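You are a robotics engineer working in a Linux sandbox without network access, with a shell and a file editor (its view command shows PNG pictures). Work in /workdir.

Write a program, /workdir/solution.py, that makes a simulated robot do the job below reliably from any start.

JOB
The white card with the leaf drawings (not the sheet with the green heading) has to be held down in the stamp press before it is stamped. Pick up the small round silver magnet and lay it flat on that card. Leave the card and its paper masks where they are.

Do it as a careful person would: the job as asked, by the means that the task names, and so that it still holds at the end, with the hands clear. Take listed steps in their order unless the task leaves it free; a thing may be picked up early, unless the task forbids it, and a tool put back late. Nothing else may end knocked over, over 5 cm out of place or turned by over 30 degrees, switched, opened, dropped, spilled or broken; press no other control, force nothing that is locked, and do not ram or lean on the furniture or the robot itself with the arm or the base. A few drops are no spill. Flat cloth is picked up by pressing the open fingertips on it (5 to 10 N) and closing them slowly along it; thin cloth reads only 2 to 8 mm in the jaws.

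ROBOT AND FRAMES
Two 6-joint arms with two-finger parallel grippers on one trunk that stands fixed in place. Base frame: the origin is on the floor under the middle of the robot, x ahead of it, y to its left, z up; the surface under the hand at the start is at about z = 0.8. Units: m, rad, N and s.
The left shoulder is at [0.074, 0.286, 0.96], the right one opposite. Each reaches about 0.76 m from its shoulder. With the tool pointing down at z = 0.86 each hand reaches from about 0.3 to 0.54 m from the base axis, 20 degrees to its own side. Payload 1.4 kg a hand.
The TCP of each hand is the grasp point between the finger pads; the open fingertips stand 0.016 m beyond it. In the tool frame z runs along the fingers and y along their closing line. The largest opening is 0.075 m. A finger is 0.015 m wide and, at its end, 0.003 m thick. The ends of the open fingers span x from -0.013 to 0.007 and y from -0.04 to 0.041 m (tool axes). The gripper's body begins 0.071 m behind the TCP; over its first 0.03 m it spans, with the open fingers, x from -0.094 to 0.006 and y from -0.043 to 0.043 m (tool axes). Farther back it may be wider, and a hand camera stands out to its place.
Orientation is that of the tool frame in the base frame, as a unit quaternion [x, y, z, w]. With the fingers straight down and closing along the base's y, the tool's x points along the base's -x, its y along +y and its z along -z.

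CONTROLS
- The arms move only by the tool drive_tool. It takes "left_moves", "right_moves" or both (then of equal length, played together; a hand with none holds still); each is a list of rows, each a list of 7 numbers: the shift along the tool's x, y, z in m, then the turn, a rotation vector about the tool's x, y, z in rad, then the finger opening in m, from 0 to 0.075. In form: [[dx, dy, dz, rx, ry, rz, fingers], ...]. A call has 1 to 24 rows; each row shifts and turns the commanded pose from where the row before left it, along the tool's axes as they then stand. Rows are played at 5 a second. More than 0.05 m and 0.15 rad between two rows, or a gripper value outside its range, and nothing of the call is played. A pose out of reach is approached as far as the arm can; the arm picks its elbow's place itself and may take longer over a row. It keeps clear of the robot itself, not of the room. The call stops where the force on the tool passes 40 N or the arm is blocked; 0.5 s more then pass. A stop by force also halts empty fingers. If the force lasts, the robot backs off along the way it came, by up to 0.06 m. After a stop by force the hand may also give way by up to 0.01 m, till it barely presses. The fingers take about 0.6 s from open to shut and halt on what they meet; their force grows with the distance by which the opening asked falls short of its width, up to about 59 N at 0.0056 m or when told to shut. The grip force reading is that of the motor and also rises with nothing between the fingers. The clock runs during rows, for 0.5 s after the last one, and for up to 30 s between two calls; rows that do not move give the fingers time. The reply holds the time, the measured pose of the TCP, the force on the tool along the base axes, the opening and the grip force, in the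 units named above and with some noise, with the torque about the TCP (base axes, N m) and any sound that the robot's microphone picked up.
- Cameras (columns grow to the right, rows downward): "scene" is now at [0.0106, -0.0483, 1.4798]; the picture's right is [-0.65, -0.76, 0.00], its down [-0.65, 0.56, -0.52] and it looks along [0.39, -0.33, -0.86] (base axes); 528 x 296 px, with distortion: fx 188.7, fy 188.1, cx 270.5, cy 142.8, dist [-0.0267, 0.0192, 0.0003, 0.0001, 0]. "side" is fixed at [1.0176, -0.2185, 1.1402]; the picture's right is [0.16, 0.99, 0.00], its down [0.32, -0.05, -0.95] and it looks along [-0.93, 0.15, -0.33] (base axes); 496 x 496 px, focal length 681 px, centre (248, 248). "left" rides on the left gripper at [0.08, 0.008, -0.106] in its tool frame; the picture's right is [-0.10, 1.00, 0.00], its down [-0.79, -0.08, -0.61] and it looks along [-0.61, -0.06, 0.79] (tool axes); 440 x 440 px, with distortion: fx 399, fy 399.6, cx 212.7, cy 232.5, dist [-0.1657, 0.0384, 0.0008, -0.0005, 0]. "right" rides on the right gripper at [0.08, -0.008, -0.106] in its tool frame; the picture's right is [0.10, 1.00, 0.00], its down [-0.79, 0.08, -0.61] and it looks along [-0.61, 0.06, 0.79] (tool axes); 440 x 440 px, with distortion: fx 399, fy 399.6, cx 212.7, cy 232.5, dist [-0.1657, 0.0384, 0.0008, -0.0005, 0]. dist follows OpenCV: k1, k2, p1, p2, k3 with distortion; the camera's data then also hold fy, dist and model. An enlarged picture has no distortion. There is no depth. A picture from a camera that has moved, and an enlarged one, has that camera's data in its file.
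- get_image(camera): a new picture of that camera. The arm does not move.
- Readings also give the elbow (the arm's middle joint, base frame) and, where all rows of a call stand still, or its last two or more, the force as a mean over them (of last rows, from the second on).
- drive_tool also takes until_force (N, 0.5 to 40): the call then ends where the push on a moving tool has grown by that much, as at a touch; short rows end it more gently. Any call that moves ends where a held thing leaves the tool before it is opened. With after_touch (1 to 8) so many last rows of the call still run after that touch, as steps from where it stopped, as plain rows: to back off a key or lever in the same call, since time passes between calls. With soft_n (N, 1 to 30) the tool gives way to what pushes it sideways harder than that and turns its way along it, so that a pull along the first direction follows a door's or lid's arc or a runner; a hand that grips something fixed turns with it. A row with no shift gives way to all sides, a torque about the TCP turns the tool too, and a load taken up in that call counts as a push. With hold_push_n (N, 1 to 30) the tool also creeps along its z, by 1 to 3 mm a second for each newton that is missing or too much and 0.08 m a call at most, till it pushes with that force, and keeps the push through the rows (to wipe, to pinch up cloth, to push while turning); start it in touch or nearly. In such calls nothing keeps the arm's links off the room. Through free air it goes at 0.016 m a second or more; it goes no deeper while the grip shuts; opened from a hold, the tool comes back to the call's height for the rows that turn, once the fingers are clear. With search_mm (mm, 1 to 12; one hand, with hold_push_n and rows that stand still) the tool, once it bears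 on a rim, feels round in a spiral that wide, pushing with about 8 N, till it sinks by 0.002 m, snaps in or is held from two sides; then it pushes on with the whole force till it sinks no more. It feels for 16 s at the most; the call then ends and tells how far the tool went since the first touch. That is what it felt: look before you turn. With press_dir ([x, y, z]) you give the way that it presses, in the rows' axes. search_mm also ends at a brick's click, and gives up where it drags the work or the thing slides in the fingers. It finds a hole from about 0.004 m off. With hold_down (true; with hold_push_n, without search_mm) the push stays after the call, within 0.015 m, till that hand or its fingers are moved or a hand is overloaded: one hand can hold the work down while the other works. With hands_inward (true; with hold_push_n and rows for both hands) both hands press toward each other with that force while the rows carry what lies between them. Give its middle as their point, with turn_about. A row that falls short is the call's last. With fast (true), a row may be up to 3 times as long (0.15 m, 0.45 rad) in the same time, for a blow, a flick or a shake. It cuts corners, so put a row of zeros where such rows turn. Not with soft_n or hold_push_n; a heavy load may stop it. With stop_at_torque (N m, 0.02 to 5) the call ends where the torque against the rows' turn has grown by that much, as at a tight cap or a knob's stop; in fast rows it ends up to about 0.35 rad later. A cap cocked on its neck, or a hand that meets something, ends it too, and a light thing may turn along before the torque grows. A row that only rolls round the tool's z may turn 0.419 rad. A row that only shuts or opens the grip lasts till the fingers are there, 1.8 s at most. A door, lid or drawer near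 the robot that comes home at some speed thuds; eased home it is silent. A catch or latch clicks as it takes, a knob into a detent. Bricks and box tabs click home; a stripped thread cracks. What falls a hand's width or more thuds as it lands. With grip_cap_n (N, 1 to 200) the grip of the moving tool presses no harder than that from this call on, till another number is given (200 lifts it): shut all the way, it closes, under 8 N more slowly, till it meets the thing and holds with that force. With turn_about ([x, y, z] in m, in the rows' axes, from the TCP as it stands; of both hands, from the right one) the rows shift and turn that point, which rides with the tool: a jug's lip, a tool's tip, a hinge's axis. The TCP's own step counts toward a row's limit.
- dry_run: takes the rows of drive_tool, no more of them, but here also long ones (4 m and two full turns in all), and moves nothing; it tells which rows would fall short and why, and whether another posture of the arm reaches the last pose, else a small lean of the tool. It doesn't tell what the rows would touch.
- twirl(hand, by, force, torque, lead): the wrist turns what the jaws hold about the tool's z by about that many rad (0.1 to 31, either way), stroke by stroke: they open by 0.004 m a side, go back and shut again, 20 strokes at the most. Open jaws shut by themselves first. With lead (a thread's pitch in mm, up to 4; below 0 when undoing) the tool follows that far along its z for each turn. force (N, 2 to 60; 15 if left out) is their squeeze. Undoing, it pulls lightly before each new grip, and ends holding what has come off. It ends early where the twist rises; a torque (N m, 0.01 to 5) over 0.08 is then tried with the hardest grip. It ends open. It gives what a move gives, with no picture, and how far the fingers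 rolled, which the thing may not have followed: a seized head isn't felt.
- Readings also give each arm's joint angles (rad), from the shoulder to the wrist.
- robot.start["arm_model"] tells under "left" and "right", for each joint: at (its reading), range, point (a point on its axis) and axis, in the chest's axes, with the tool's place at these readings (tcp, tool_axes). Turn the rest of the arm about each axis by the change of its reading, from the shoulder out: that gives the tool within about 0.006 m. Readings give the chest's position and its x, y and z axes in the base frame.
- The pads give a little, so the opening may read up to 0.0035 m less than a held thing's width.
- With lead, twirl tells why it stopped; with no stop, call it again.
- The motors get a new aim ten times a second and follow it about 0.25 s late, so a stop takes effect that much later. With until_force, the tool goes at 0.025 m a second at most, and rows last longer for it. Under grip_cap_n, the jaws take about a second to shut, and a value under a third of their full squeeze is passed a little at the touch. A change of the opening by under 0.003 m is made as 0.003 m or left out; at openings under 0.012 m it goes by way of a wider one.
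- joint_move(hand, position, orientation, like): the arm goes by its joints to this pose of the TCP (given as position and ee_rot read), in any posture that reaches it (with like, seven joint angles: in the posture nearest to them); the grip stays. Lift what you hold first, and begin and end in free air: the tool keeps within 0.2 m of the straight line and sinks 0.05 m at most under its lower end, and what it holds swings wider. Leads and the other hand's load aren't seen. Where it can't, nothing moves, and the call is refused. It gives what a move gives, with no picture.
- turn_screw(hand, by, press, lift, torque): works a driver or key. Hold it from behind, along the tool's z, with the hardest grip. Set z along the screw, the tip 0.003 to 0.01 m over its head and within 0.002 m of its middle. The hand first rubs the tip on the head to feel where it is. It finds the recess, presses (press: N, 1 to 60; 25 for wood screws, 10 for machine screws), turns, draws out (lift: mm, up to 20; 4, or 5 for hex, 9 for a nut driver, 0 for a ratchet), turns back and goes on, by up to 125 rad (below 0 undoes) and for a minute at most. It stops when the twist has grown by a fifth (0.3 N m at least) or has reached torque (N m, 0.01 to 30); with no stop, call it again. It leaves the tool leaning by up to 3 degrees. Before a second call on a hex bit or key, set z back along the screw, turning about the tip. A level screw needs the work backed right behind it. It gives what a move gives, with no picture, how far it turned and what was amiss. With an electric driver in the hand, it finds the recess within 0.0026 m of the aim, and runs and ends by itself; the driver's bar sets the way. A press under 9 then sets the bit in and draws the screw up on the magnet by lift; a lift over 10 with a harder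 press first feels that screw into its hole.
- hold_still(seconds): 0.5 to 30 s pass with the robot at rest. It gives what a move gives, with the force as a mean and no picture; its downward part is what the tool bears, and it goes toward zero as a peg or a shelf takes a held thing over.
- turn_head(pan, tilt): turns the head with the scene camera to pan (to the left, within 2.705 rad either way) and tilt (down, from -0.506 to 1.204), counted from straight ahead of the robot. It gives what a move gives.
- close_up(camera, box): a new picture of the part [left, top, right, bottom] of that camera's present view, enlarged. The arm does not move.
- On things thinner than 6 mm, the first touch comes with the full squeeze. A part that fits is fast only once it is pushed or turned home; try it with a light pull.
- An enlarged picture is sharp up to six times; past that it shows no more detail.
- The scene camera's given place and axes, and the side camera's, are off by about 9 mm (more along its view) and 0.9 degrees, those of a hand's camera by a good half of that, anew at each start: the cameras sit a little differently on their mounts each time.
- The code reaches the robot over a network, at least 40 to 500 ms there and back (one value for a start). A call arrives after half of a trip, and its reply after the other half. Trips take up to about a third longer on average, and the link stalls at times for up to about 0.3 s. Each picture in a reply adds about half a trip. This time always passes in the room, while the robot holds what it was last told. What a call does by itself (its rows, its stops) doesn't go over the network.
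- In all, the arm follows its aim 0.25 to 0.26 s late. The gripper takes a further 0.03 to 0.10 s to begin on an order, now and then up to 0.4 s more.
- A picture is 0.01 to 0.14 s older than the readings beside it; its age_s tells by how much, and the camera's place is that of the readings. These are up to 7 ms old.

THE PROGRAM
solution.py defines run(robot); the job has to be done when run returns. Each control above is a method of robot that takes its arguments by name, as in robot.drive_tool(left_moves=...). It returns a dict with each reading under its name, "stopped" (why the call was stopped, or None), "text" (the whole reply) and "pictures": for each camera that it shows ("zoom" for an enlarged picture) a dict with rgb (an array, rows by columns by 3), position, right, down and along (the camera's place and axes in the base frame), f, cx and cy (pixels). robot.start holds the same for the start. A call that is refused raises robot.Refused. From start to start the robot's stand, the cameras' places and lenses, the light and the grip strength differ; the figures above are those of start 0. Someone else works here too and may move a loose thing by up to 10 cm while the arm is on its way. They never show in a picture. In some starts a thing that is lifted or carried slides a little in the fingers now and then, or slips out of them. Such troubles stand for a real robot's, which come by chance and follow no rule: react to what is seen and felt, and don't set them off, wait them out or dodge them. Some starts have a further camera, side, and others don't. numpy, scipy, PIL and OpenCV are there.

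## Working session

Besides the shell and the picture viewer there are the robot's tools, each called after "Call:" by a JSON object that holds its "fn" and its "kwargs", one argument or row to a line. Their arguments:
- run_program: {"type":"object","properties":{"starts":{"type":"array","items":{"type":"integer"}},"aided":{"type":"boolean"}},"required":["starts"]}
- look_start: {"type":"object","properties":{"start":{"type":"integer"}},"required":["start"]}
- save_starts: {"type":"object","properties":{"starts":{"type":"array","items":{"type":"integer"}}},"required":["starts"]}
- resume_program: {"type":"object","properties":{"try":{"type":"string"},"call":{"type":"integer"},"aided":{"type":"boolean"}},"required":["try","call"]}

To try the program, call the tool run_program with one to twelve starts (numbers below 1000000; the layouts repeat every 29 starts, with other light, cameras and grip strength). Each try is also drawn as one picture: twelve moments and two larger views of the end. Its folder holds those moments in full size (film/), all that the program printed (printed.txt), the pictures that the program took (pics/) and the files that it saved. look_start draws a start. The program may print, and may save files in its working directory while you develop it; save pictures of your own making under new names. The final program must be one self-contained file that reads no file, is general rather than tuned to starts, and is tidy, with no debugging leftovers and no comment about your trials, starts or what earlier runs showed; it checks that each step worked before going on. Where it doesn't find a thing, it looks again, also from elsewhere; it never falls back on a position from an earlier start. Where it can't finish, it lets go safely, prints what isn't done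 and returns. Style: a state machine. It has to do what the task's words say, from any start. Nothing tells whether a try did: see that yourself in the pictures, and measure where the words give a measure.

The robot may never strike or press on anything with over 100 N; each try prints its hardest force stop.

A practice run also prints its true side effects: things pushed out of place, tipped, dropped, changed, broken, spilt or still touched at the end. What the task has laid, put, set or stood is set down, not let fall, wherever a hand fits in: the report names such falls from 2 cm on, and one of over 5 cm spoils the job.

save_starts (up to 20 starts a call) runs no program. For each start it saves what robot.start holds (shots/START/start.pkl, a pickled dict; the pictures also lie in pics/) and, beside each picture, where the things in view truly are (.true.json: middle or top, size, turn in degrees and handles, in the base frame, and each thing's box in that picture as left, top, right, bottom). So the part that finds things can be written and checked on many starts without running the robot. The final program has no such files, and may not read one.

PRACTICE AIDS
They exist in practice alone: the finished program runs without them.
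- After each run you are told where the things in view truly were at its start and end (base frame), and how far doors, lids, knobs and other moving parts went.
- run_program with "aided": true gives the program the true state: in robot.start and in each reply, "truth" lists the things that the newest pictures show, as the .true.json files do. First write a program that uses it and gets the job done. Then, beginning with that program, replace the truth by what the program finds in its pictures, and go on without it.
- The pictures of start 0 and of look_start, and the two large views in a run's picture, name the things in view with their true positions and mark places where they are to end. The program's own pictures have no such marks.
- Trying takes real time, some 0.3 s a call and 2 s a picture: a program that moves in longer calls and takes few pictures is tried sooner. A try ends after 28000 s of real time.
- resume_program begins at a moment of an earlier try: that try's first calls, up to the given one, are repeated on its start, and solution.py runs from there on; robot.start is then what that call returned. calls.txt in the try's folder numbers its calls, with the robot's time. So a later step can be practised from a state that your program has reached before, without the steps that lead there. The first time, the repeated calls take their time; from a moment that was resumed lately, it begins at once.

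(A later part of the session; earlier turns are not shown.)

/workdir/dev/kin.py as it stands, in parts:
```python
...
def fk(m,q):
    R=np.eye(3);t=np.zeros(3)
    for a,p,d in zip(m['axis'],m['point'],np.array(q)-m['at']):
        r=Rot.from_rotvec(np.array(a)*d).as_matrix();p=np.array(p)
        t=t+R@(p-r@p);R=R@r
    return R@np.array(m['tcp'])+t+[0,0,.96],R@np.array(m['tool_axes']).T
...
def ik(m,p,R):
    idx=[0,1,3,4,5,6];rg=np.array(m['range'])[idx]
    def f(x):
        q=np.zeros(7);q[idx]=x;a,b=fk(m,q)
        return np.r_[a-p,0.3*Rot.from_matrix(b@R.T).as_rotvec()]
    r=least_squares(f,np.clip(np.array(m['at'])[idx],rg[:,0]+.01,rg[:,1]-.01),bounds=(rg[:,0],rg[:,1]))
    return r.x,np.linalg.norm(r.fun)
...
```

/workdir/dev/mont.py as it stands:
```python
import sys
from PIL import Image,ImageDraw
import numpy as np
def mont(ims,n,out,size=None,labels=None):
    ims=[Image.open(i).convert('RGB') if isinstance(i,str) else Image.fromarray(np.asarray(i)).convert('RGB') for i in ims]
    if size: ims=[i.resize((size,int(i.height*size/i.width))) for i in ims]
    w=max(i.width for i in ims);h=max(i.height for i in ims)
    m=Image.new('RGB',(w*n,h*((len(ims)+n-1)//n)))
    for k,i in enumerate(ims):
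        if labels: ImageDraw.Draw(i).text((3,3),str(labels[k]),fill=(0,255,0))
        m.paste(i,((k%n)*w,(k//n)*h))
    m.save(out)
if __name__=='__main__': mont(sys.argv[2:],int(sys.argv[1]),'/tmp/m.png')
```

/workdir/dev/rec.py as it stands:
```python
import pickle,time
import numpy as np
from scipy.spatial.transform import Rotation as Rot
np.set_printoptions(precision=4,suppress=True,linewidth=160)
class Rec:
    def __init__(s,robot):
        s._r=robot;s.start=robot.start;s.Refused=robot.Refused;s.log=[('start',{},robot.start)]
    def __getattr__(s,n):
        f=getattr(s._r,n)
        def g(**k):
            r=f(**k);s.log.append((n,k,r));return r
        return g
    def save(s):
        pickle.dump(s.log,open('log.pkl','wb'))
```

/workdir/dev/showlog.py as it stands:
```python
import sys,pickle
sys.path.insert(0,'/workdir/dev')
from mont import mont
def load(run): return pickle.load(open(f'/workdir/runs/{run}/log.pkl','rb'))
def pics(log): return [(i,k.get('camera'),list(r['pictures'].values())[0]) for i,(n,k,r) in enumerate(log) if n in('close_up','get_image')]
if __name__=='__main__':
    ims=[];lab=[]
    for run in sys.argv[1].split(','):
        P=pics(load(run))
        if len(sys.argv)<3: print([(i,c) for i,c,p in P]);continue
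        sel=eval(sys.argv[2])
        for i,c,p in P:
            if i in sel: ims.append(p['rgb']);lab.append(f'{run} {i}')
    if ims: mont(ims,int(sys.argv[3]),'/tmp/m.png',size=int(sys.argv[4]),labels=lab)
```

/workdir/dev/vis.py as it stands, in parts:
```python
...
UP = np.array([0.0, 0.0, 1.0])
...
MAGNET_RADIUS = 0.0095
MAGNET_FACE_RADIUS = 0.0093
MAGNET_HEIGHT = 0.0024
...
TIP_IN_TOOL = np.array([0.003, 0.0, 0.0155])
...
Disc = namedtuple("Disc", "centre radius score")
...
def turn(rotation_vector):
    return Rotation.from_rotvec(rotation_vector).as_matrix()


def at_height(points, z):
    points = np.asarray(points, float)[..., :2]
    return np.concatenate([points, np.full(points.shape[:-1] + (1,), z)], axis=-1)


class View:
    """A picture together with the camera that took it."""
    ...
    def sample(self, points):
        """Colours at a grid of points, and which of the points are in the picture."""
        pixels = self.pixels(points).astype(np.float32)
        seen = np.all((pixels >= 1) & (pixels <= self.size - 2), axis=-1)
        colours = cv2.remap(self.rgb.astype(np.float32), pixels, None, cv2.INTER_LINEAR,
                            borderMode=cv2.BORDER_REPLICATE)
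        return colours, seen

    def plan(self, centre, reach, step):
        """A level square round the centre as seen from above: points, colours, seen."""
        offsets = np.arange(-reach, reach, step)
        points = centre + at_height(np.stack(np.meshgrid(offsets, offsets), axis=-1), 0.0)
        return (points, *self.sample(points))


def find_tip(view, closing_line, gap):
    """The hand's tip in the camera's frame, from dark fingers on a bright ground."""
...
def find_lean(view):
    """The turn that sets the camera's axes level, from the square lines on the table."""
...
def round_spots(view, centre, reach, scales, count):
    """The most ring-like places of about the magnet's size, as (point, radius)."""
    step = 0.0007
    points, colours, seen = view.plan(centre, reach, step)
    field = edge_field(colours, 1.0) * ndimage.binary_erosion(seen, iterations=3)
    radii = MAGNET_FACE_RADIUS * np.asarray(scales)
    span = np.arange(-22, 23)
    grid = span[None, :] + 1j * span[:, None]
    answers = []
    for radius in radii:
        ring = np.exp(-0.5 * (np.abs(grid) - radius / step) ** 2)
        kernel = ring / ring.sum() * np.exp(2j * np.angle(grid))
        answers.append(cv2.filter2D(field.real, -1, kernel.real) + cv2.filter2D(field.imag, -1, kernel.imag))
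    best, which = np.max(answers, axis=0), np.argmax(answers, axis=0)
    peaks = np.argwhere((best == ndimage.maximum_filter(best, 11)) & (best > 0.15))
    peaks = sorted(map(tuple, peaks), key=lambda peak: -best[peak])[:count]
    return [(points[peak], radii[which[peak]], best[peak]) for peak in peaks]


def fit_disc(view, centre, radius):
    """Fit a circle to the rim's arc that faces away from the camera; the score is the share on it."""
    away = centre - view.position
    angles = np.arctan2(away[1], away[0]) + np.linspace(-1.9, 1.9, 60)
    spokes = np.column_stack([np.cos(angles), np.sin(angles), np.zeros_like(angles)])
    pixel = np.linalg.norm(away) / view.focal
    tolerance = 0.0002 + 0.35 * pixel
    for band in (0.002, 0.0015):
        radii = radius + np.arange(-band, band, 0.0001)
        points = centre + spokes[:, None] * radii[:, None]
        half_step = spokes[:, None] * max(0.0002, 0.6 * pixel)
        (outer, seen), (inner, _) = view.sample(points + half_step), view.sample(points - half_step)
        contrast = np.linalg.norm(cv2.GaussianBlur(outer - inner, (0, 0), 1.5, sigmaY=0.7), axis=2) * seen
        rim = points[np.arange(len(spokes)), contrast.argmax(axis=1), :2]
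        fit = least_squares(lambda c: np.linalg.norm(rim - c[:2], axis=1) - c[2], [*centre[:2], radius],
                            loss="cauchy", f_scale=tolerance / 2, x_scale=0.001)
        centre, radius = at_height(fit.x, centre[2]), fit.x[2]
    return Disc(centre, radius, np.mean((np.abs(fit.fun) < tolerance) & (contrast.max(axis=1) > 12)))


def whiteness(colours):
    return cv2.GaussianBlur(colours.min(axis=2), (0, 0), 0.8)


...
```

View /tmp/m.png

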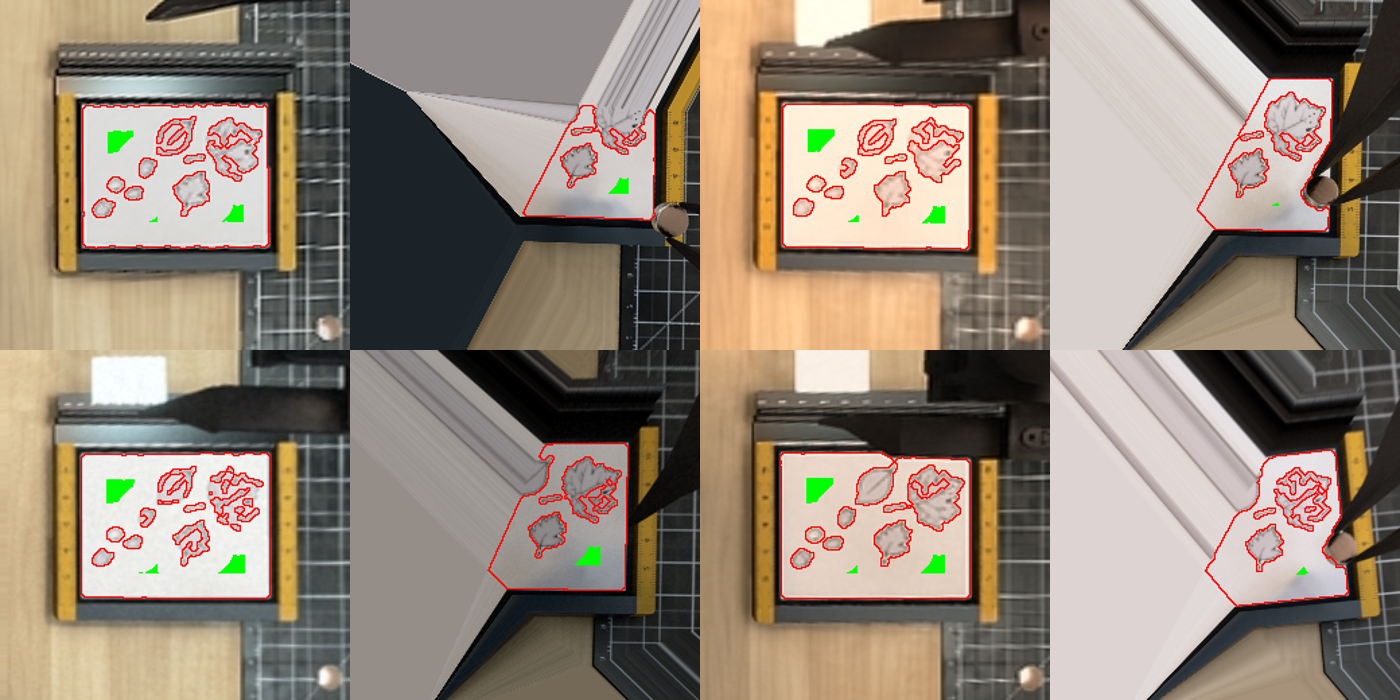

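```bash
cd /workdir; cat > dev/t4.py <<'E'
import sys,time,json;sys.path.insert(0,'/workdir/dev')
from vis import *
from showlog import *
ims=[]
for run in ['003_start0','003_start2','003_start4']:
    log=load(run)
    for i,(n,k,r) in enumerate(log):
        if 'left_position' in r: last=r
        if i not in (3,4,13,14,27,42,68,72): continue
        v=View(r['pictures']['zoom']);h=k['camera']
        m=np.array([t for t in r['truth'] if t['name']=='round magnet'][0]['centre'])+[0,0,.001]
        if h!='scene':
            L=find_lean(v)
            if L is not None: 
                v.axes=L@v.axes;v.position=last[h+'_position']+L@(v.position-last[h+'_position'])
        S=round_spots(v,m,.05,[.85,.92,1,1.08,1.16],1)
        if not S: ims.append(np.zeros((200,200,3),np.uint8));continue
        d=fit_disc(v,*S[0][:2])
        im=v.plan(d.centre,.015,.00015)[1].astype(np.uint8)
        for a in np.arange(0,6.28,.2): im[int(round(100+d.radius/.00015*np.sin(a))),int(round(100+d.radius/.00015*np.cos(a)))]=(0,255,0)
        ims.append(im)
mont(ims,8,'/tmp/m.png')
E
python3 dev/t4.py
```

```text
(no output)
```

View /tmp/m.png

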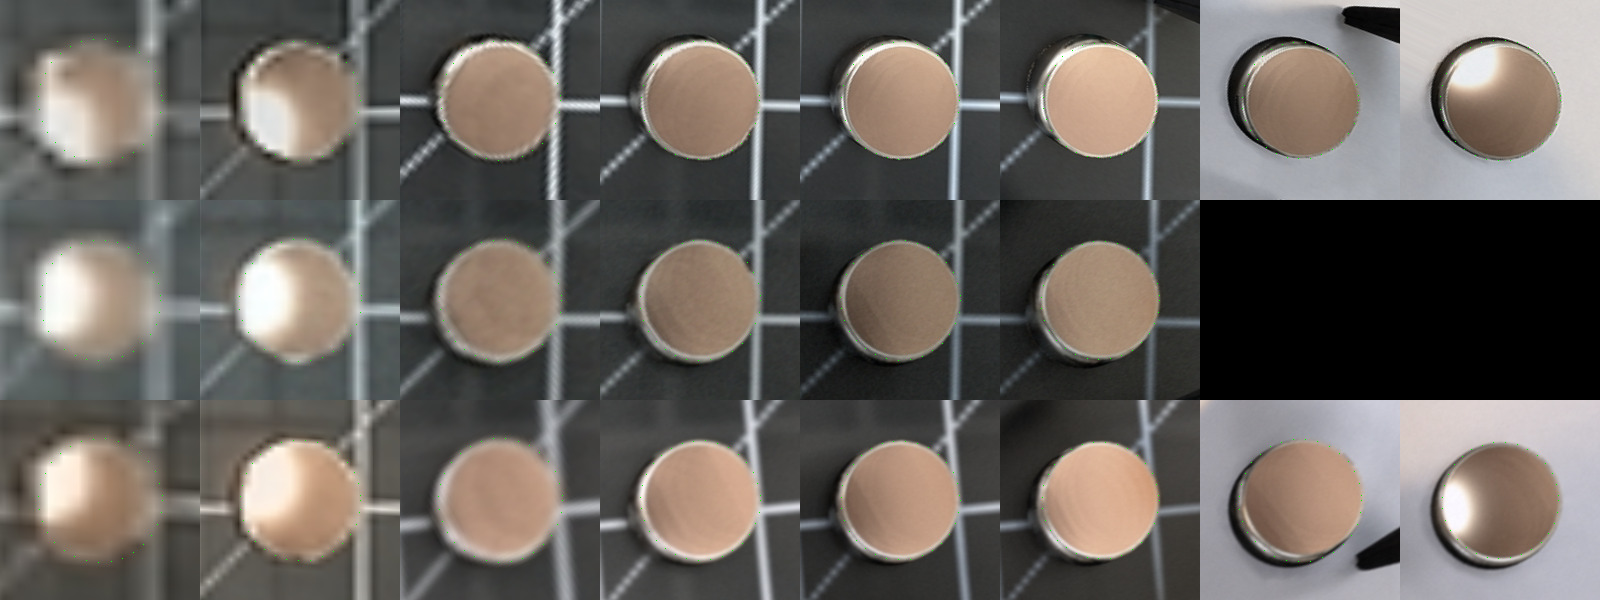

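```bash
cd /workdir; python3 - <<'E'
s=open('dev/vis.py').read()
s=s.replace('MAGNET_FACE_RADIUS = 0.0093','MAGNET_FACE_RADIUS = 0.0091')
s=s.replace("return [(points[peak], radii[which[peak]], best[peak]) for peak in peaks]","return [(points[peak], radii[which[peak]]) for peak in peaks]")
a=s.index('def fit_disc');b=s.index('def whiteness')
s=s[:a]+'''def spokes_at(angles):
    return np.stack([np.cos(angles), np.sin(angles), np.zeros_like(angles)], axis=-1)


def contrast(view, points, directions):
    """How much the colour changes across each point of a grid, over about a pixel."""
    half_step = directions * max(0.0003, 0.6 * np.linalg.norm(points[0, 0] - view.position) / view.focal)
    (ahead, seen), (behind, _) = view.sample(points + half_step), view.sample(points - half_step)
    return np.linalg.norm(cv2.GaussianBlur(ahead - behind, (0, 0), 1.0), axis=2) * seen


def fit_disc(view, centre, radius):
    """Fit a circle to the far side of a disc's top; its score is the share of rim seen all round."""
    away = centre - view.position
    spokes = spokes_at(np.arctan2(away[1], away[0]) + np.linspace(-1.9, 1.9, 80))[:, None]
    for band in (0.002, 0.0015):
        points = centre + spokes * (radius + np.arange(-band, band, 0.0001))[:, None]
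        rim = points[np.arange(len(spokes)), contrast(view, points, spokes).argmax(axis=1), :2]
        fit = least_squares(lambda circle: np.linalg.norm(rim - circle[:2], axis=1) - circle[2],
                            [*centre[:2], radius], loss="cauchy", f_scale=0.0003, x_scale=0.001).x
        centre, radius = at_height(fit, centre[2]), fit[2]
    spokes = spokes_at(np.linspace(0, 2 * np.pi, 120, endpoint=False))[:, None]
    points = centre + spokes * (radius + np.linspace(-0.0007, 0.0007, 11))[:, None]
    across, along = (np.mean(contrast(view, points, way) ** 2, axis=1) for way in (spokes, np.cross(UP, spokes)))
    return Disc(centre, radius, np.mean(across > 6 * along + 40))


def find_discs(view, centre, reach, slack=0.15):
    """Round things of the magnet's size near a point, the clearest first."""
    scales = np.linspace(1 - slack, 1 + slack, 5)
    discs = [fit_disc(view, *spot) for spot in round_spots(view, centre, reach, scales, 10)]
    sized = [disc for disc in discs if abs(disc.radius / MAGNET_FACE_RADIUS - 1) < slack]
    return sorted(sized, key=lambda disc: -disc.score)


'''+s[b:]
open('dev/vis.py','w').write(s)
E
cat > dev/t5.py <<'E'
import sys,time,json;sys.path.insert(0,'/workdir/dev')
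from vis import *
from showlog import *
for run in ['003_start0','003_start1','003_start2','003_start4']:
    log=load(run);out=[]
    for i,(n,k,r) in enumerate(log):
        if 'left_position' in r: last=r
        if i not in (3,4,13,14,20,27,42,48,68,71,72): continue
        v=View(r['pictures']['zoom']);h=k['camera']
        m=np.array([t for t in r['truth'] if t['name']=='round magnet'][0]['centre'])+[0,0,.001]
        if h!='scene':
            L=find_lean(v)
            if L is not None: 
                v.axes=L@v.axes;v.position=last[h+'_position']+L@(v.position-last[h+'_position'])
        D=find_discs(v,m,.25 if h=='scene' else .08)
        tol=.03 if h=='scene' else .012
        g=[d.score for d in D if np.linalg.norm(d.centre-m)<tol]+[0];b=[d.score for d in D if np.linalg.norm(d.centre-m)>=tol]+[0]
        out.append('%d: %.2f/%.2f'%(i,g[0],b[0]))
    print(run,'  '.join(out))
E
python3 dev/t5.py
cat > dev/hand.py <<'E'


class Halted(Exception):
    """A move was stopped before its end."""


def tool_axes(heading, tilt):
    """Fingers down and leaning toward the heading, with their closing line level."""
    return Rotation.from_euler("ZY", [heading, -tilt]).as_matrix() @ np.diag([-1.0, 1.0, -1.0])


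class Hand:
    """One arm with its gripper and camera. Places are those of its tip, as the joints read it."""

    def __init__(self, robot, side):
        self.robot, self.side = robot, side
        self.shoulder = np.add(robot.start["chest position"], robot.start["arm_model"][side]["point"][0])
        self.camera = View(robot.start["pictures"][side])
        self.lean = np.eye(3)
        self.tip_in_camera = None
        self.read(robot.start)
        self.aim, self.aim_axes, self.opening = self.tip, self.axes, min(self.gap, 0.075)

    def read(self, reply):
        self.axes = Rotation.from_quat(reply[f"{self.side}_ee_rot"]).as_matrix()
        self.tip = np.array(reply[f"{self.side}_position"]) + self.axes @ TIP_IN_TOOL
        self.gap = reply[f"{self.side}_finger_gap"]
        self.support = reply.get(f"{self.side}_mean force", reply[f"{self.side}_wrist_force"])[2]

    def rows_to(self, tip, axes, step):
        shift, swing = tip - self.aim, Rotation.from_matrix(self.aim_axes.T @ axes).as_rotvec()
        count = int(max(np.linalg.norm(shift) / step, np.linalg.norm(swing) / 0.1)) + 1
        little = turn(swing / count)
        rows = []
        for index in range(count):
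            now = self.aim_axes @ turn(swing * index / count)
            stride = now.T @ shift / count + TIP_IN_TOOL - little @ TIP_IN_TOOL
            rows.append([*stride.tolist(), *(swing / count).tolist(), self.opening])
        return rows

    def play(self, rows, **options):
        rows = rows + [[0.0] * 6 + [self.opening]] * 2
        for first in range(0, len(rows), 24):
            reply = self.robot.drive_tool(**{f"{self.side}_moves": rows[first:first + 24]}, **options)
            self.read(reply)
            if reply["stopped"]:
                self.aim, self.aim_axes = self.tip, self.axes
                raise Halted(reply["stopped"])

    def move(self, tip, axes=None, step=0.02):
        """Send the tip along a straight line; the axes are those that the tool is truly to have."""
        axes = self.aim_axes if axes is None else self.lean.T @ axes
        self.play(self.rows_to(tip, axes, step))
        self.aim, self.aim_axes = tip, axes

    def set_jaws(self, opening, rows=1, **options):
        way = np.linspace(min(self.gap, 0.075), opening, rows + 1)[1:]
        self.opening = opening
        self.play([[0.0] * 6 + [float(gap)] for gap in way], **options)

    def touch_down(self, lowest):
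        """Sink in short steps till something bears the hand; False if nothing has by that height."""
        heights = [self.tip[2]]
        while self.tip[2] > lowest and self.tip[2] - self.aim[2] < 0.04:
            self.move(self.aim - 0.003 * UP, step=0.002)
            heights.append(self.tip[2])
            pr('   down lag %.1f z %.4f f %.1f'%((self.tip[2]-self.aim[2])*1000,self.tip[2],self.support),((self.tip-self.aim)[:2]*1000).round(1))
            stalled = len(heights) > 2 and heights[-3] - heights[-1] < 0.0015
            if stalled and self.support > (3.0 if heights[0] - heights[-1] > 0.003 else 6.0):
                return True
        return False

    def close_up(self, middle, half):
        low = np.clip(middle - half, 0, self.camera.size - 2 * half)
        box = [int(edge) for edge in (*low, *(low + 2 * half))]
        return View(self.robot.close_up(camera=self.side, box=box)["pictures"]["zoom"])

    def calibrate(self):
        """See where the fingertips are from the camera."""
        view = self.close_up(self.camera.middle - [0, 0.15 * self.camera.focal], 0.36 * self.camera.focal)
        self.tip_in_camera = find_tip(view, self.axes[:, 1], self.gap)
        return self.tip_in_camera is not None

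    def look(self, wide):
        """A picture round the fingertips, its camera set level and placed from the tip."""
        tip_pixel = self.camera.middle + self.camera.focal * self.tip_in_camera[:2] / self.tip_in_camera[2]
        half = (0.45 if wide else 0.2) * self.camera.size.min()
        view = self.close_up(tip_pixel - [0, 0.3 * half], half)
        lean = find_lean(view) if wide else None
        if lean is not None:
            self.lean = lean
        view.axes = self.lean @ view.axes
        view.position = self.tip - view.axes @ self.tip_in_camera
        return view
E
cat > dev/exp3.py <<'E'
OUT=open('out.txt','w')
def pr(*a): print(*a,file=OUT,flush=True)
def run(robot):
    robot=Rec(robot)
    try: go(robot)
    finally: robot.save()
def go(robot):
    def truth():
        t=[t for t in robot.log[-1][2]['truth'] if t['name']=='round magnet'][0];return np.array(t['centre']),t['tilt']
    m=truth()[0]
    H=Hand(robot,'left' if m[1]>0 else 'right');s=np.sign(H.shoulder[1])
    H.opening=.065
    H.move(at_height(H.shoulder+.25*spokes_at(s*.5),.89),tool_axes(s*.5,0),.04)
    pr(H.calibrate(),H.tip_in_camera)
    tilt=np.radians(22)
    for ahead,force in [(3,200),(3,12),(5,12),(5,200),(1,12),(7,12),(-1,12),(1,200),(7,200),(9,12)]:
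      try:
        m=truth()[0]+[0,0,.001]
        if not(.5<m[0]<.58): break
        d=m-H.shoulder;hd=np.arctan2(d[1],d[0]);fw=spokes_at(hd);lf=np.cross(UP,fw);A=tool_axes(hd,tilt)
        H.opening=.034
        H.move(m-fw*ahead/1000+.03*UP,A,.03)
        v=H.look(True);D=find_discs(v,m,.04,.2)[0]
        pr('hover',D,H.tip)
        H.move(at_height(D.centre-fw*(ahead/1000+.002),m[2]+.004),A,.004)
        pr('  lag',H.tip-H.aim)
        H.touch_down(.78)
        v=H.look(False);D=find_discs(v,H.tip+UP*.002,.025,.2)[0]
        off=(D.centre-H.tip)*1000;z0=H.tip[2];t0=H.tip
        H.set_jaws(0,3,grip_cap_n=force);g=H.gap;t1=H.tip
        H.move(at_height(H.aim,z0+.035),None,.005)
        v=H.look(False);D2=find_discs(v,H.tip+UP*.002,.025,.2);g2=H.gap;tr=truth()
        off2=(D2[0].centre-H.tip)*1000 if D2 else np.zeros(3)
        pr('RES',ahead,force,'z %.4f off %.1f %.1f r %.2f s %.2f shift %.1f %.1f| gap %.4f %.4f held off %.1f'%(z0,off@fw,off@lf,D.radius*1000,D.score,(t1-t0)@fw*1000,(t1-t0)@lf*1000,g,g2,off2@fw),tr)
        H.move(at_height(H.aim,z0-.003),None,.004)
        H.touch_down(.78);g3=H.gap
        H.set_jaws(.027,2)
        H.move(at_height(H.aim,z0+.04),None,.005)
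        pr('RES     put',g3,truth())
      except Halted as e:
        pr('RES halted',e);H.move(H.aim+.04*UP)
E
cat dev/vis.py dev/hand.py dev/rec.py dev/exp3.py > solution.py
```

```text
003_start0 3: 0.65/0.66  4: 0.69/0.53  13: 0.84/0.00  14: 0.88/0.31  20: 0.86/0.42  27: 0.87/0.36  42: 0.87/0.33  48: 0.75/0.38  68: 0.98/0.36  71: 1.00/0.38  72: 1.00/0.31
003_start1 3: 0.61/0.47  4: 0.79/0.49  13: 0.82/0.36  14: 0.89/0.31  20: 0.87/0.42  27: 0.97/0.26  42: 0.97/0.32  48: 0.00/0.33  68: 0.00/0.00  71: 0.00/0.00  72: 0.00/0.00
003_start2 3: 0.66/0.62  4: 0.78/0.65  13: 0.83/0.42  14: 0.85/0.29  20: 0.82/0.36  27: 0.88/0.18  42: 0.95/0.37  48: 0.92/0.38  68: 0.00/0.32  71: 0.00/0.00  72: 0.00/0.22
003_start4 3: 0.72/0.43  4: 0.81/0.00  13: 0.87/0.38  14: 0.87/0.29  20: 0.85/0.46  27: 0.88/0.33  42: 0.93/0.32  48: 0.62/0.35  68: 0.94/0.40  71: 0.95/0.41  72: 0.97/0.41
```

Call:
{"fn": "run_program", "kwargs": {
  "starts": [0,2],
  "aided": true
}}

```text
start 0: the program crashed; ended at 272 s after 162 calls; force stops 0; side effects: stamp press is still touched; picture: runs/004_start0/film.png
truly, at the start (base frame, m): round magnet middle [0.55, -0.05, 0.803], turned -90.0 degrees; leaf card middle [0.43, -0.165, 0.809], turned -90.0 degrees; big acorn mask middle [0.376, -0.141, 0.808], turned -90.0 degrees; round acorn mask middle [0.409, -0.171, 0.808], turned -90.0 degrees; slim acorn mask middle [0.399, -0.152, 0.808], turned -90.0 degrees; beech leaf mask middle [0.429, -0.194, 0.809], turned -90.0 degrees; clear press lid middle [0.43, -0.332, 0.811], turned to 180.6 degrees (shut 0.0, open 180.0); stamp press middle [0.43, -0.172, 0.808], turned -90.0 degrees; birch leaf mask middle [0.443, -0.155, 0.809], turned -90.0 degrees; maple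 leaf mask middle [0.474, -0.186, 0.809], turned -90.0 degrees; bent tweezers middle [0.577, -0.367, 0.81], turned 7.0 degrees; tweezers leg middle [0.573, -0.361, 0.807], turned to -0.0 degrees (shut 0.0, open 4.0); rust card base middle [0.565, 0.225, 0.8], turned -93.0 degrees; scrap dish middle [0.525, -0.515, 0.815], turned -90.0 degrees; bone folder middle [0.576, 0.312, 0.803], turned -2.0 degrees
truly, at the end (base frame, m): round magnet middle [0.568, -0.041, 0.803], turned -90.0 degrees; leaf card middle [0.43, -0.165, 0.808], turned -90.0 degrees; birch leaf mask middle [0.443, -0.156, 0.809], turned -90.0 degrees; maple leaf mask middle [0.474, -0.186, 0.809], turned -90.0 degrees; stamp press middle [0.43, -0.173, 0.808], turned -90.0 degrees; slim acorn mask middle [0.399, -0.152, 0.808], turned -90.0 degrees; round acorn mask middle [0.408, -0.171, 0.808], turned -90.0 degrees; beech leaf mask middle [0.429, -0.194, 0.809], turned -90.0 degrees; big acorn mask middle [0.376, -0.141, 0.808], turned -90.0 degrees; black craft mat middle [0.714, -0.163, 0.801], turned -90.0 degrees; clear press lid middle [0.43, -0.332, 0.811], turned to 180.6 degrees (shut 0.0, open 180.0); orange ink pad lid middle [0.788, -0.105, 0.815], turned -99.0 degrees; orange ink pad middle [0.788, -0.105, 0.809], turned -99.0 degrees; rust card base middle [0.565, 0.225, 0.8], turned -93.0 degrees; big acorn stamp middle [0.811, 0.039, 0.804], turned -85.0 degrees; stamp storage sheet middle [0.855, 0.045, 0.802], turned -85.0 degrees
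truly, parts that move: clear press lid turns from 0 (shut) to 180 (open) degrees: 180.6 at the start, 180.6 to 180.6 on the way, 180.6 at the end; tweezers leg turns from 0 (shut) to 4 (open) degrees: -0 at the start, -0 to -0 on the way, -0 at the end
Traceback (most recent call last):
  File "solution.py", line 373, in run
    try: go(robot)
         ~~^^^^^^^
  File "solution.py", line 396, in go
    v=H.look(False);D=find_discs(v,H.tip+UP*.002,.025,.2)[0]
                      ~~~~~~~~~~~~~~~~~~~~~~~~~~~~~~~~~~~^^^
IndexError: list index out of range

start 2: the program ran to its end; ended at 136 s after 73 calls; force stops 0; side effects: none; picture: runs/004_start2/film.png
truly, at the start (base frame, m): round magnet middle [0.55, 0.05, 0.803], turned -90.0 degrees; leaf card middle [0.43, -0.065, 0.809], turned -90.0 degrees; big acorn mask middle [0.376, -0.041, 0.808], turned -90.0 degrees; round acorn mask middle [0.409, -0.071, 0.808], turned -90.0 degrees; slim acorn mask middle [0.399, -0.052, 0.808], turned -90.0 degrees; beech leaf mask middle [0.429, -0.094, 0.809], turned -90.0 degrees; clear press lid middle [0.43, -0.232, 0.811], turned to 180.6 degrees (shut 0.0, open 180.0); stamp press middle [0.43, -0.072, 0.808], turned -90.0 degrees; birch leaf mask middle [0.443, -0.055, 0.809], turned -90.0 degrees; maple leaf mask middle [0.474, -0.086, 0.809], turned -90.0 degrees; rust card base middle [0.565, 0.325, 0.8], turned -93.0 degrees; scrap dish middle [0.525, -0.415, 0.815], turned -90.0 degrees; bone folder middle [0.576, 0.412, 0.803], turned -2.0 degrees
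truly, at the end (base frame, m): round magnet middle [0.587, 0.029, 0.803], turned -91.0 degrees; leaf card middle [0.43, -0.065, 0.809], turned -90.0 degrees; birch leaf mask middle [0.443, -0.055, 0.809], turned -90.0 degrees; maple leaf mask middle [0.474, -0.086, 0.809], turned -90.0 degrees; stamp press middle [0.43, -0.072, 0.808], turned -90.0 degrees; black craft mat middle [0.713, -0.063, 0.801], turned -90.0 degrees; slim acorn mask middle [0.399, -0.052, 0.808], turned -90.0 degrees; beech leaf mask middle [0.429, -0.094, 0.809], turned -90.0 degrees; round acorn mask middle [0.409, -0.071, 0.808], turned -90.0 degrees; big acorn mask middle [0.376, -0.041, 0.808], turned -90.0 degrees; orange ink pad lid middle [0.788, -0.005, 0.815], turned -99.0 degrees; orange ink pad middle [0.788, -0.005, 0.809], turned -99.0 degrees; brown ink pad lid middle [0.785, -0.105, 0.815], turned -84.0 degrees; clear press lid middle [0.43, -0.232, 0.811], turned to 180.6 degrees (shut 0.0, open 180.0); brown ink pad middle [0.785, -0.105, 0.809], turned -84.0 degrees; rust card base middle [0.565, 0.325, 0.8], turned -93.0 degrees
truly, parts that move: clear press lid turns from 0 (shut) to 180 (open) degrees: 180.6 at the start, 180.6 to 180.6 on the way, 180.6 at the end
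```

```bash
cd /workdir; grep -h -E "RES|True|False" runs/004*/out.txt | cut -c1-200; head -22 runs/004_start2/out.txt
```

```text
True [-0.0033 -0.0148  0.1443]
RES 3 200 z 0.8005 off 5.0 -1.4 r 9.01 s 0.95 shift 7.2 -2.0| gap 0.0168 0.0168 held off 5.2 (array([ 0.545, -0.054,  0.826]), 2)
RES     put 0.0168 (array([ 0.552, -0.051,  0.803]), 0)
RES 3 12 z 0.8002 off 2.4 -1.0 r 8.99 s 0.90 shift 2.6 0.3| gap 0.0178 0.0178 held off 1.7 (array([ 0.545, -0.052,  0.831]), 2)
RES     put 0.0178 (array([ 0.567, -0.041,  0.803]), 0)
RES 5 12 z 0.8006 off 16.2 8.3 r 9.64 s 0.39 shift 2.7 -0.9| gap 0.0000 0.0000 held off 11.4 (array([ 0.567, -0.041,  0.803]), 0)
RES     put 0.0 (array([ 0.567, -0.041,  0.803]), 0)
RES 5 200 z 0.8004 off 12.1 -3.2 r 7.37 s 0.36 shift 2.5 -1.1| gap 0.0000 0.0000 held off -25.4 (array([ 0.567, -0.041,  0.803]), 0)
RES     put 0.0 (array([ 0.568, -0.041,  0.803]), 0)
RES 1 12 z 0.8110 off -20.9 -16.3 r 8.11 s 0.33 shift 1.3 -2.5| gap 0.0000 0.0000 held off 4.7 (array([ 0.568, -0.041,  0.803]), 0)
RES     put 0.0 (array([ 0.568, -0.041,  0.803]), 0)
RES 7 12 z 0.8001 off 6.9 -0.0 r 7.39 s 0.36 shift 2.1 -1.1| gap 0.0000 0.0000 held off -7.7 (array([ 0.568, -0.041,  0.803]), 0)
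RES     put 0.0 (array([ 0.568, -0.041,  0.803]), 0)
True [ 0.0002 -0.0148  0.1425]
RES 3 200 z 0.8020 off 3.2 0.2 r 8.92 s 0.93 shift 6.4 -1.0| gap 0.0172 0.0172 held off 3.1 (array([0.547, 0.051, 0.835]), 1)
RES     put 0.0172 (array([0.556, 0.046, 0.803]), 0)
RES 3 12 z 0.8020 off 2.6 -0.8 r 8.92 s 0.95 shift 7.4 -0.7| gap 0.0175 0.0175 held off 2.1 (array([0.551, 0.049, 0.831]), 2)
RES     put 0.0175 (array([0.566, 0.04 , 0.803]), 0)
RES 5 12 z 0.8018 off 4.9 0.1 r 8.94 s 0.96 shift 11.5 -0.8| gap 0.0175 0.0175 held off 2.9 (array([0.568, 0.039, 0.847]), 0)
RES     put 0.0175 (array([0.587, 0.029, 0.803]), 0)
True [ 0.0002 -0.0148  0.1425]
hover Disc(centre=array([0.5526, 0.0496, 0.804 ]), radius=np.float64(0.00910404089609767), score=np.float64(0.8583333333333333)) [0.5478 0.0527 0.8385]
  lag [ 0.0016 -0.      0.0061]
   down lag 5.7 z 0.8107 f 1.3 [1.5 0.1]
   down lag 6.9 z 0.8089 f 1.8 [ 1.3 -0.2]
   down lag 4.9 z 0.8039 f 1.3 [0.1 0.5]
   down lag 6.5 z 0.8025 f 1.4 [0.5 0.3]
   down lag 9.1 z 0.8021 f 3.0 [0.9 0.6]
   down lag 12.0 z 0.8020 f 4.0 [0.7 0.2]
RES 3 200 z 0.8020 off 3.2 0.2 r 8.92 s 0.93 shift 6.4 -1.0| gap 0.0172 0.0172 held off 3.1 (array([0.547, 0.051, 0.835]), 1)
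   down lag 9.2 z 0.8052 f 1.9 [ 1.7 -1.6]
   down lag 9.0 z 0.8020 f 2.3 [ 1.7 -1.3]
   down lag 12.0 z 0.8020 f 2.8 [ 5.1 -2.7]
   down lag 14.8 z 0.8018 f 2.8 [ 5.6 -2.5]
   down lag 17.9 z 0.8019 f 4.0 [ 7.1 -4.1]
RES     put 0.0172 (array([0.556, 0.046, 0.803]), 0)
hover Disc(centre=array([0.5581, 0.0451, 0.804 ]), radius=np.float64(0.009112576924997279), score=np.float64(0.8916666666666667)) [0.5559 0.0481 0.8411]
  lag [0.0004 0.0012 0.0035]
   down lag 6.5 z 0.8115 f 1.6 [1.4 0.6]
   down lag 9.0 z 0.8110 f 1.7 [ 2.5 -0.2]
   down lag 8.8 z 0.8078 f 1.7 [ 2.9 -0.2]
   down lag 6.3 z 0.8023 f 1.9 [1.8 1.1]
```

```bash
cd /workdir; cat > dev/t6.py <<'E'
import sys;sys.path.insert(0,'/workdir/dev')
from kin import *
from showlog import load
idx=[0,1,3,4,5,6]
def jac(m,q):
    p,R=fk(m,q);J=[]
    for i in idx:
        q2=np.array(q,float);q2[i]+=1e-5;p2,R2=fk(m,q2);J.append(np.r_[p2-p,Rot.from_matrix(R2@R.T).as_rotvec()]/1e-5)
    return np.array(J).T
for run,h in [('003_start0','right'),('003_start2','left'),('003_start4','left'),('004_start2','left')]:
    log=load(run);s=log[0][2];m=s['arm_model'][h]
    p,R=fk(m,m['at']);E=[];T=[]
    for n,k,r in log[1:]:
        if n!='drive_tool': continue
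        for row in k[h+'_moves']:
            p=p+R@row[:3];R=R@Rot.from_rotvec(row[3:6]).as_matrix()
        qc,e=ik(m,p,R);q=np.array(r[h+'_joint angles'])
        w=np.r_[r[h+'_wrist_force'],r[h+'_torque']]
        E.append(q[idx]-qc);T.append(jac(m,q).T@w)
    E=np.array(E);T=np.array(T)
    print(run,'kp',np.array([np.polyfit(E[:,j],T[:,j],1)[0] for j in range(6)]).round(1),'corr',np.array([np.corrcoef(E[:,j],T[:,j])[0,1] for j in range(6)]).round(2))
    if run=='004_start2':
        for e,t in list(zip(E,T))[:22]: print((e*1000).round(1),t.round(2))
log=load('004_start0')
for i,(n,k,r) in enumerate(log):
    if n=='drive_tool':
        l=[x for x in r['text'].split('\n') if not x.startswith(('left','right','t:','chest','head'))]
        if l: print(i,l,r['stopped'],r['right_joint angles'])
E
python3 dev/t6.py | cut -c1-400 | head -40
```

```text
003_start0 kp [ 32.2  27.6  91.1 -29.5  10.2   1.4] corr [ 0.3   0.3   0.73 -0.2   0.33  0.13]
003_start2 kp [ 21.5   7.5  50.1 -43.1   1.8   7.4] corr [ 0.25  0.1   0.74 -0.47  0.08  0.54]
003_start4 kp [-71.7  37.  114.5 -47.5  11.3  10.7] corr [-0.34  0.43  0.85 -0.41  0.53  0.38]
004_start2 kp [16.7 51.3 25.   7.6 -5.   3.8] corr [ 0.07  0.4   0.47  0.16 -0.11  0.17]
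[  0.5 -10.3   1.   20.2   4.2   7.3] [ 0.09  0.43  1.18  0.72 -0.02  0.06]
[ -5.2 -19.8  22.4 -13.6  -4.2   6.1] [-0.69  1.12  2.23  1.99  0.13 -0.03]
[ -0.4  -3.1 -18.9  14.6   5.2   2.1] [-0.07  0.05  0.66  0.78  0.06 -0.02]
[-0.4 -6.8 -8.4  7.9  5.2  2.1] [ 0.14 -0.44 -0.43 -0.26  0.01 -0.01]
[ 1.6 -8.8 -9.6 11.   5.2  2.1] [ 0.12 -0.79 -0.68 -0.32 -0.02  0.02]
[ -0.4 -10.9   3.6   2.9   5.2   2.1] [ 0.09 -0.15 -0.05  0.05  0.01 -0.03]
[  1.5 -15.2   3.1   2.8   5.2   2.1] [-0.75 -0.44 -0.37 -0.17  0.28 -0.06]
[ -0.5 -17.7  -3.1  10.4   5.2   2.1] [-0.26 -1.59 -1.19 -0.5   0.1  -0.04]
[ -0.5 -20.4  -8.   18.    5.2   2.1] [-0.38 -1.88 -1.34 -0.49  0.07 -0.  ]
[  1.5 -21.4   3.  -17.    3.2   2.1] [ 0.01 -0.81 -0.04  0.42 -0.04  0.02]
[  1.6   9.3 -12.1   9.4   3.3   2.2] [-0.09  1.29  1.28  0.86  0.03 -0.03]
[  1.6 -12.9 -10.3   9.8   3.2   2.1] [-0.23 -0.75 -0.46 -0.1   0.07  0.01]
[  1.5 -11.2 -10.8   9.7   3.2   2.1] [-0.18 -0.83 -0.43 -0.01  0.08 -0.01]
[  1.5 -15.7  -4.    5.3   3.2   2.1] [-0.15 -0.6   0.08  0.47  0.03 -0.01]
[  1.5 -18.3  -7.9  -3.2   3.2   2.1] [-0.03 -1.45 -1.07 -0.43 -0.03  0.01]
[ -0.5 -19.1 -16.5   5.2   3.2   2.1] [-0.06 -1.83 -0.64  0.34  0.02  0.04]
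[  1.5 -22.1 -18.8   3.5   3.2   2.1] [-0.22 -1.52 -0.6   0.19  0.05 -0.01]
[ -0.5 -20.1 -23.8   5.5   5.2   2.1] [ 0.2   0.04  1.36  1.57 -0.09  0.04]
[ -0.4  16.5 -18.8   9.9   5.3   0.2] [ 0.21  0.73  0.95  0.8  -0.04 -0.  ]
[ -1.5  -2.5 -21.4  13.6   4.8   0.7] [ 0.02  0.86  1.57  1.67  0.05 -0.02]
[-1.  -5.6 -2.3  4.9  3.3  0.9] [ 0.25 -0.24 -0.08  0.07 -0.05  0.03]
[ -1.   -6.5 -12.3  11.9   3.3   0.9] [-0.15 -0.67 -0.29  0.06  0.06 -0.02]
```

```bash
cd /workdir; grep -n -A12 "^hover" runs/004_start0/out.txt | sed -n 28,42p | cut -c1-220; grep -n hover runs/004_start0/out.txt | cut -c1-200; python3 dev/showlog.py 004_start0; python3 dev/showlog.py 004_start0 "range(0,130)" 6 300
```

```text
--
38:hover Disc(centre=array([ 0.5534, -0.053 ,  0.804 ]), radius=np.float64(0.008217860806479628), score=np.float64(0.9333333333333333)) [ 0.5549 -0.0499  0.8261]
39-  lag [-0.0127 -0.0069 -0.0018]
40-   down lag 6.4 z 0.8114 f 0.2 [-6.6 -4. ]
41-   down lag 8.3 z 0.8103 f 1.1 [-4.5 -2.8]
42-   down lag 11.0 z 0.8100 f 1.6 [-3.8 -2.6]
43-   down lag 11.3 z 0.8073 f 2.1 [-3.5 -2.6]
44-   down lag 11.6 z 0.8046 f 1.9 [-3.2 -2.6]
45-   down lag 11.6 z 0.8016 f 1.8 [-3.  -2.6]
46-   down lag 13.7 z 0.8007 f 2.8 [-3.1 -2.5]
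47-   down lag 16.6 z 0.8006 f 4.2 [-3.  -2.7]
48-RES 5 12 z 0.8006 off 16.2 8.3 r 9.64 s 0.39 shift 2.7 -0.9| gap 0.0000 0.0000 held off 11.4 (array([ 0.567, -0.041,  0.803]), 0)
49-   down lag 11.0 z 0.8056 f 1.2 [-3.5 -4.3]
50-   down lag 12.7 z 0.8043 f 1.3 [-2.5 -3.5]
--
2:hover Disc(centre=array([ 0.5531, -0.0528,  0.804 ]), radius=np.float64(0.008867927994242767), score=np.float64(0.8416666666666667)) [ 0.5469 -0.0508  0.8383]
17:hover Disc(centre=array([ 0.5562, -0.052 ,  0.804 ]), radius=np.float64(0.009006470014320325), score=np.float64(0.8083333333333333)) [ 0.5488 -0.0559  0.8322]
38:hover Disc(centre=array([ 0.5534, -0.053 ,  0.804 ]), radius=np.float64(0.008217860806479628), score=np.float64(0.9333333333333333)) [ 0.5549 -0.0499  0.8261]
55:hover Disc(centre=array([ 0.5361, -0.0617,  0.804 ]), radius=np.float64(0.007537410118567376), score=np.float64(0.9)) [ 0.5465 -0.0605  0.8255]
75:hover Disc(centre=array([ 0.5409, -0.0606,  0.804 ]), radius=np.float64(0.007902405577333033), score=np.float64(0.925)) [ 0.5389 -0.0622  0.8443]
95:hover Disc(centre=array([ 0.5544, -0.0521,  0.804 ]), radius=np.float64(0.008442323029750625), score=np.float64(0.9083333333333333)) [ 0.5368 -0.0671  0.8403]
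118:hover Disc(centre=array([ 0.537 , -0.0619,  0.804 ]), radius=np.float64(0.007633143246340438), score=np.float64(0.9)) [ 0.541  -0.0636  0.8328]
[(2, 'right'), (4, 'right'), (13, 'right'), (16, 'right'), (25, 'right'), (34, 'right'), (37, 'right'), (52, 'right'), (62, 'right'), (65, 'right'), (75, 'right'), (87, 'right'), (90, 'right'), (101, 'right'), (109, 'right'), (112, 'right'), (127, 'right'), (140, 'right'), (143, 'right'), (156, 'right'), (162, 'right')]
```

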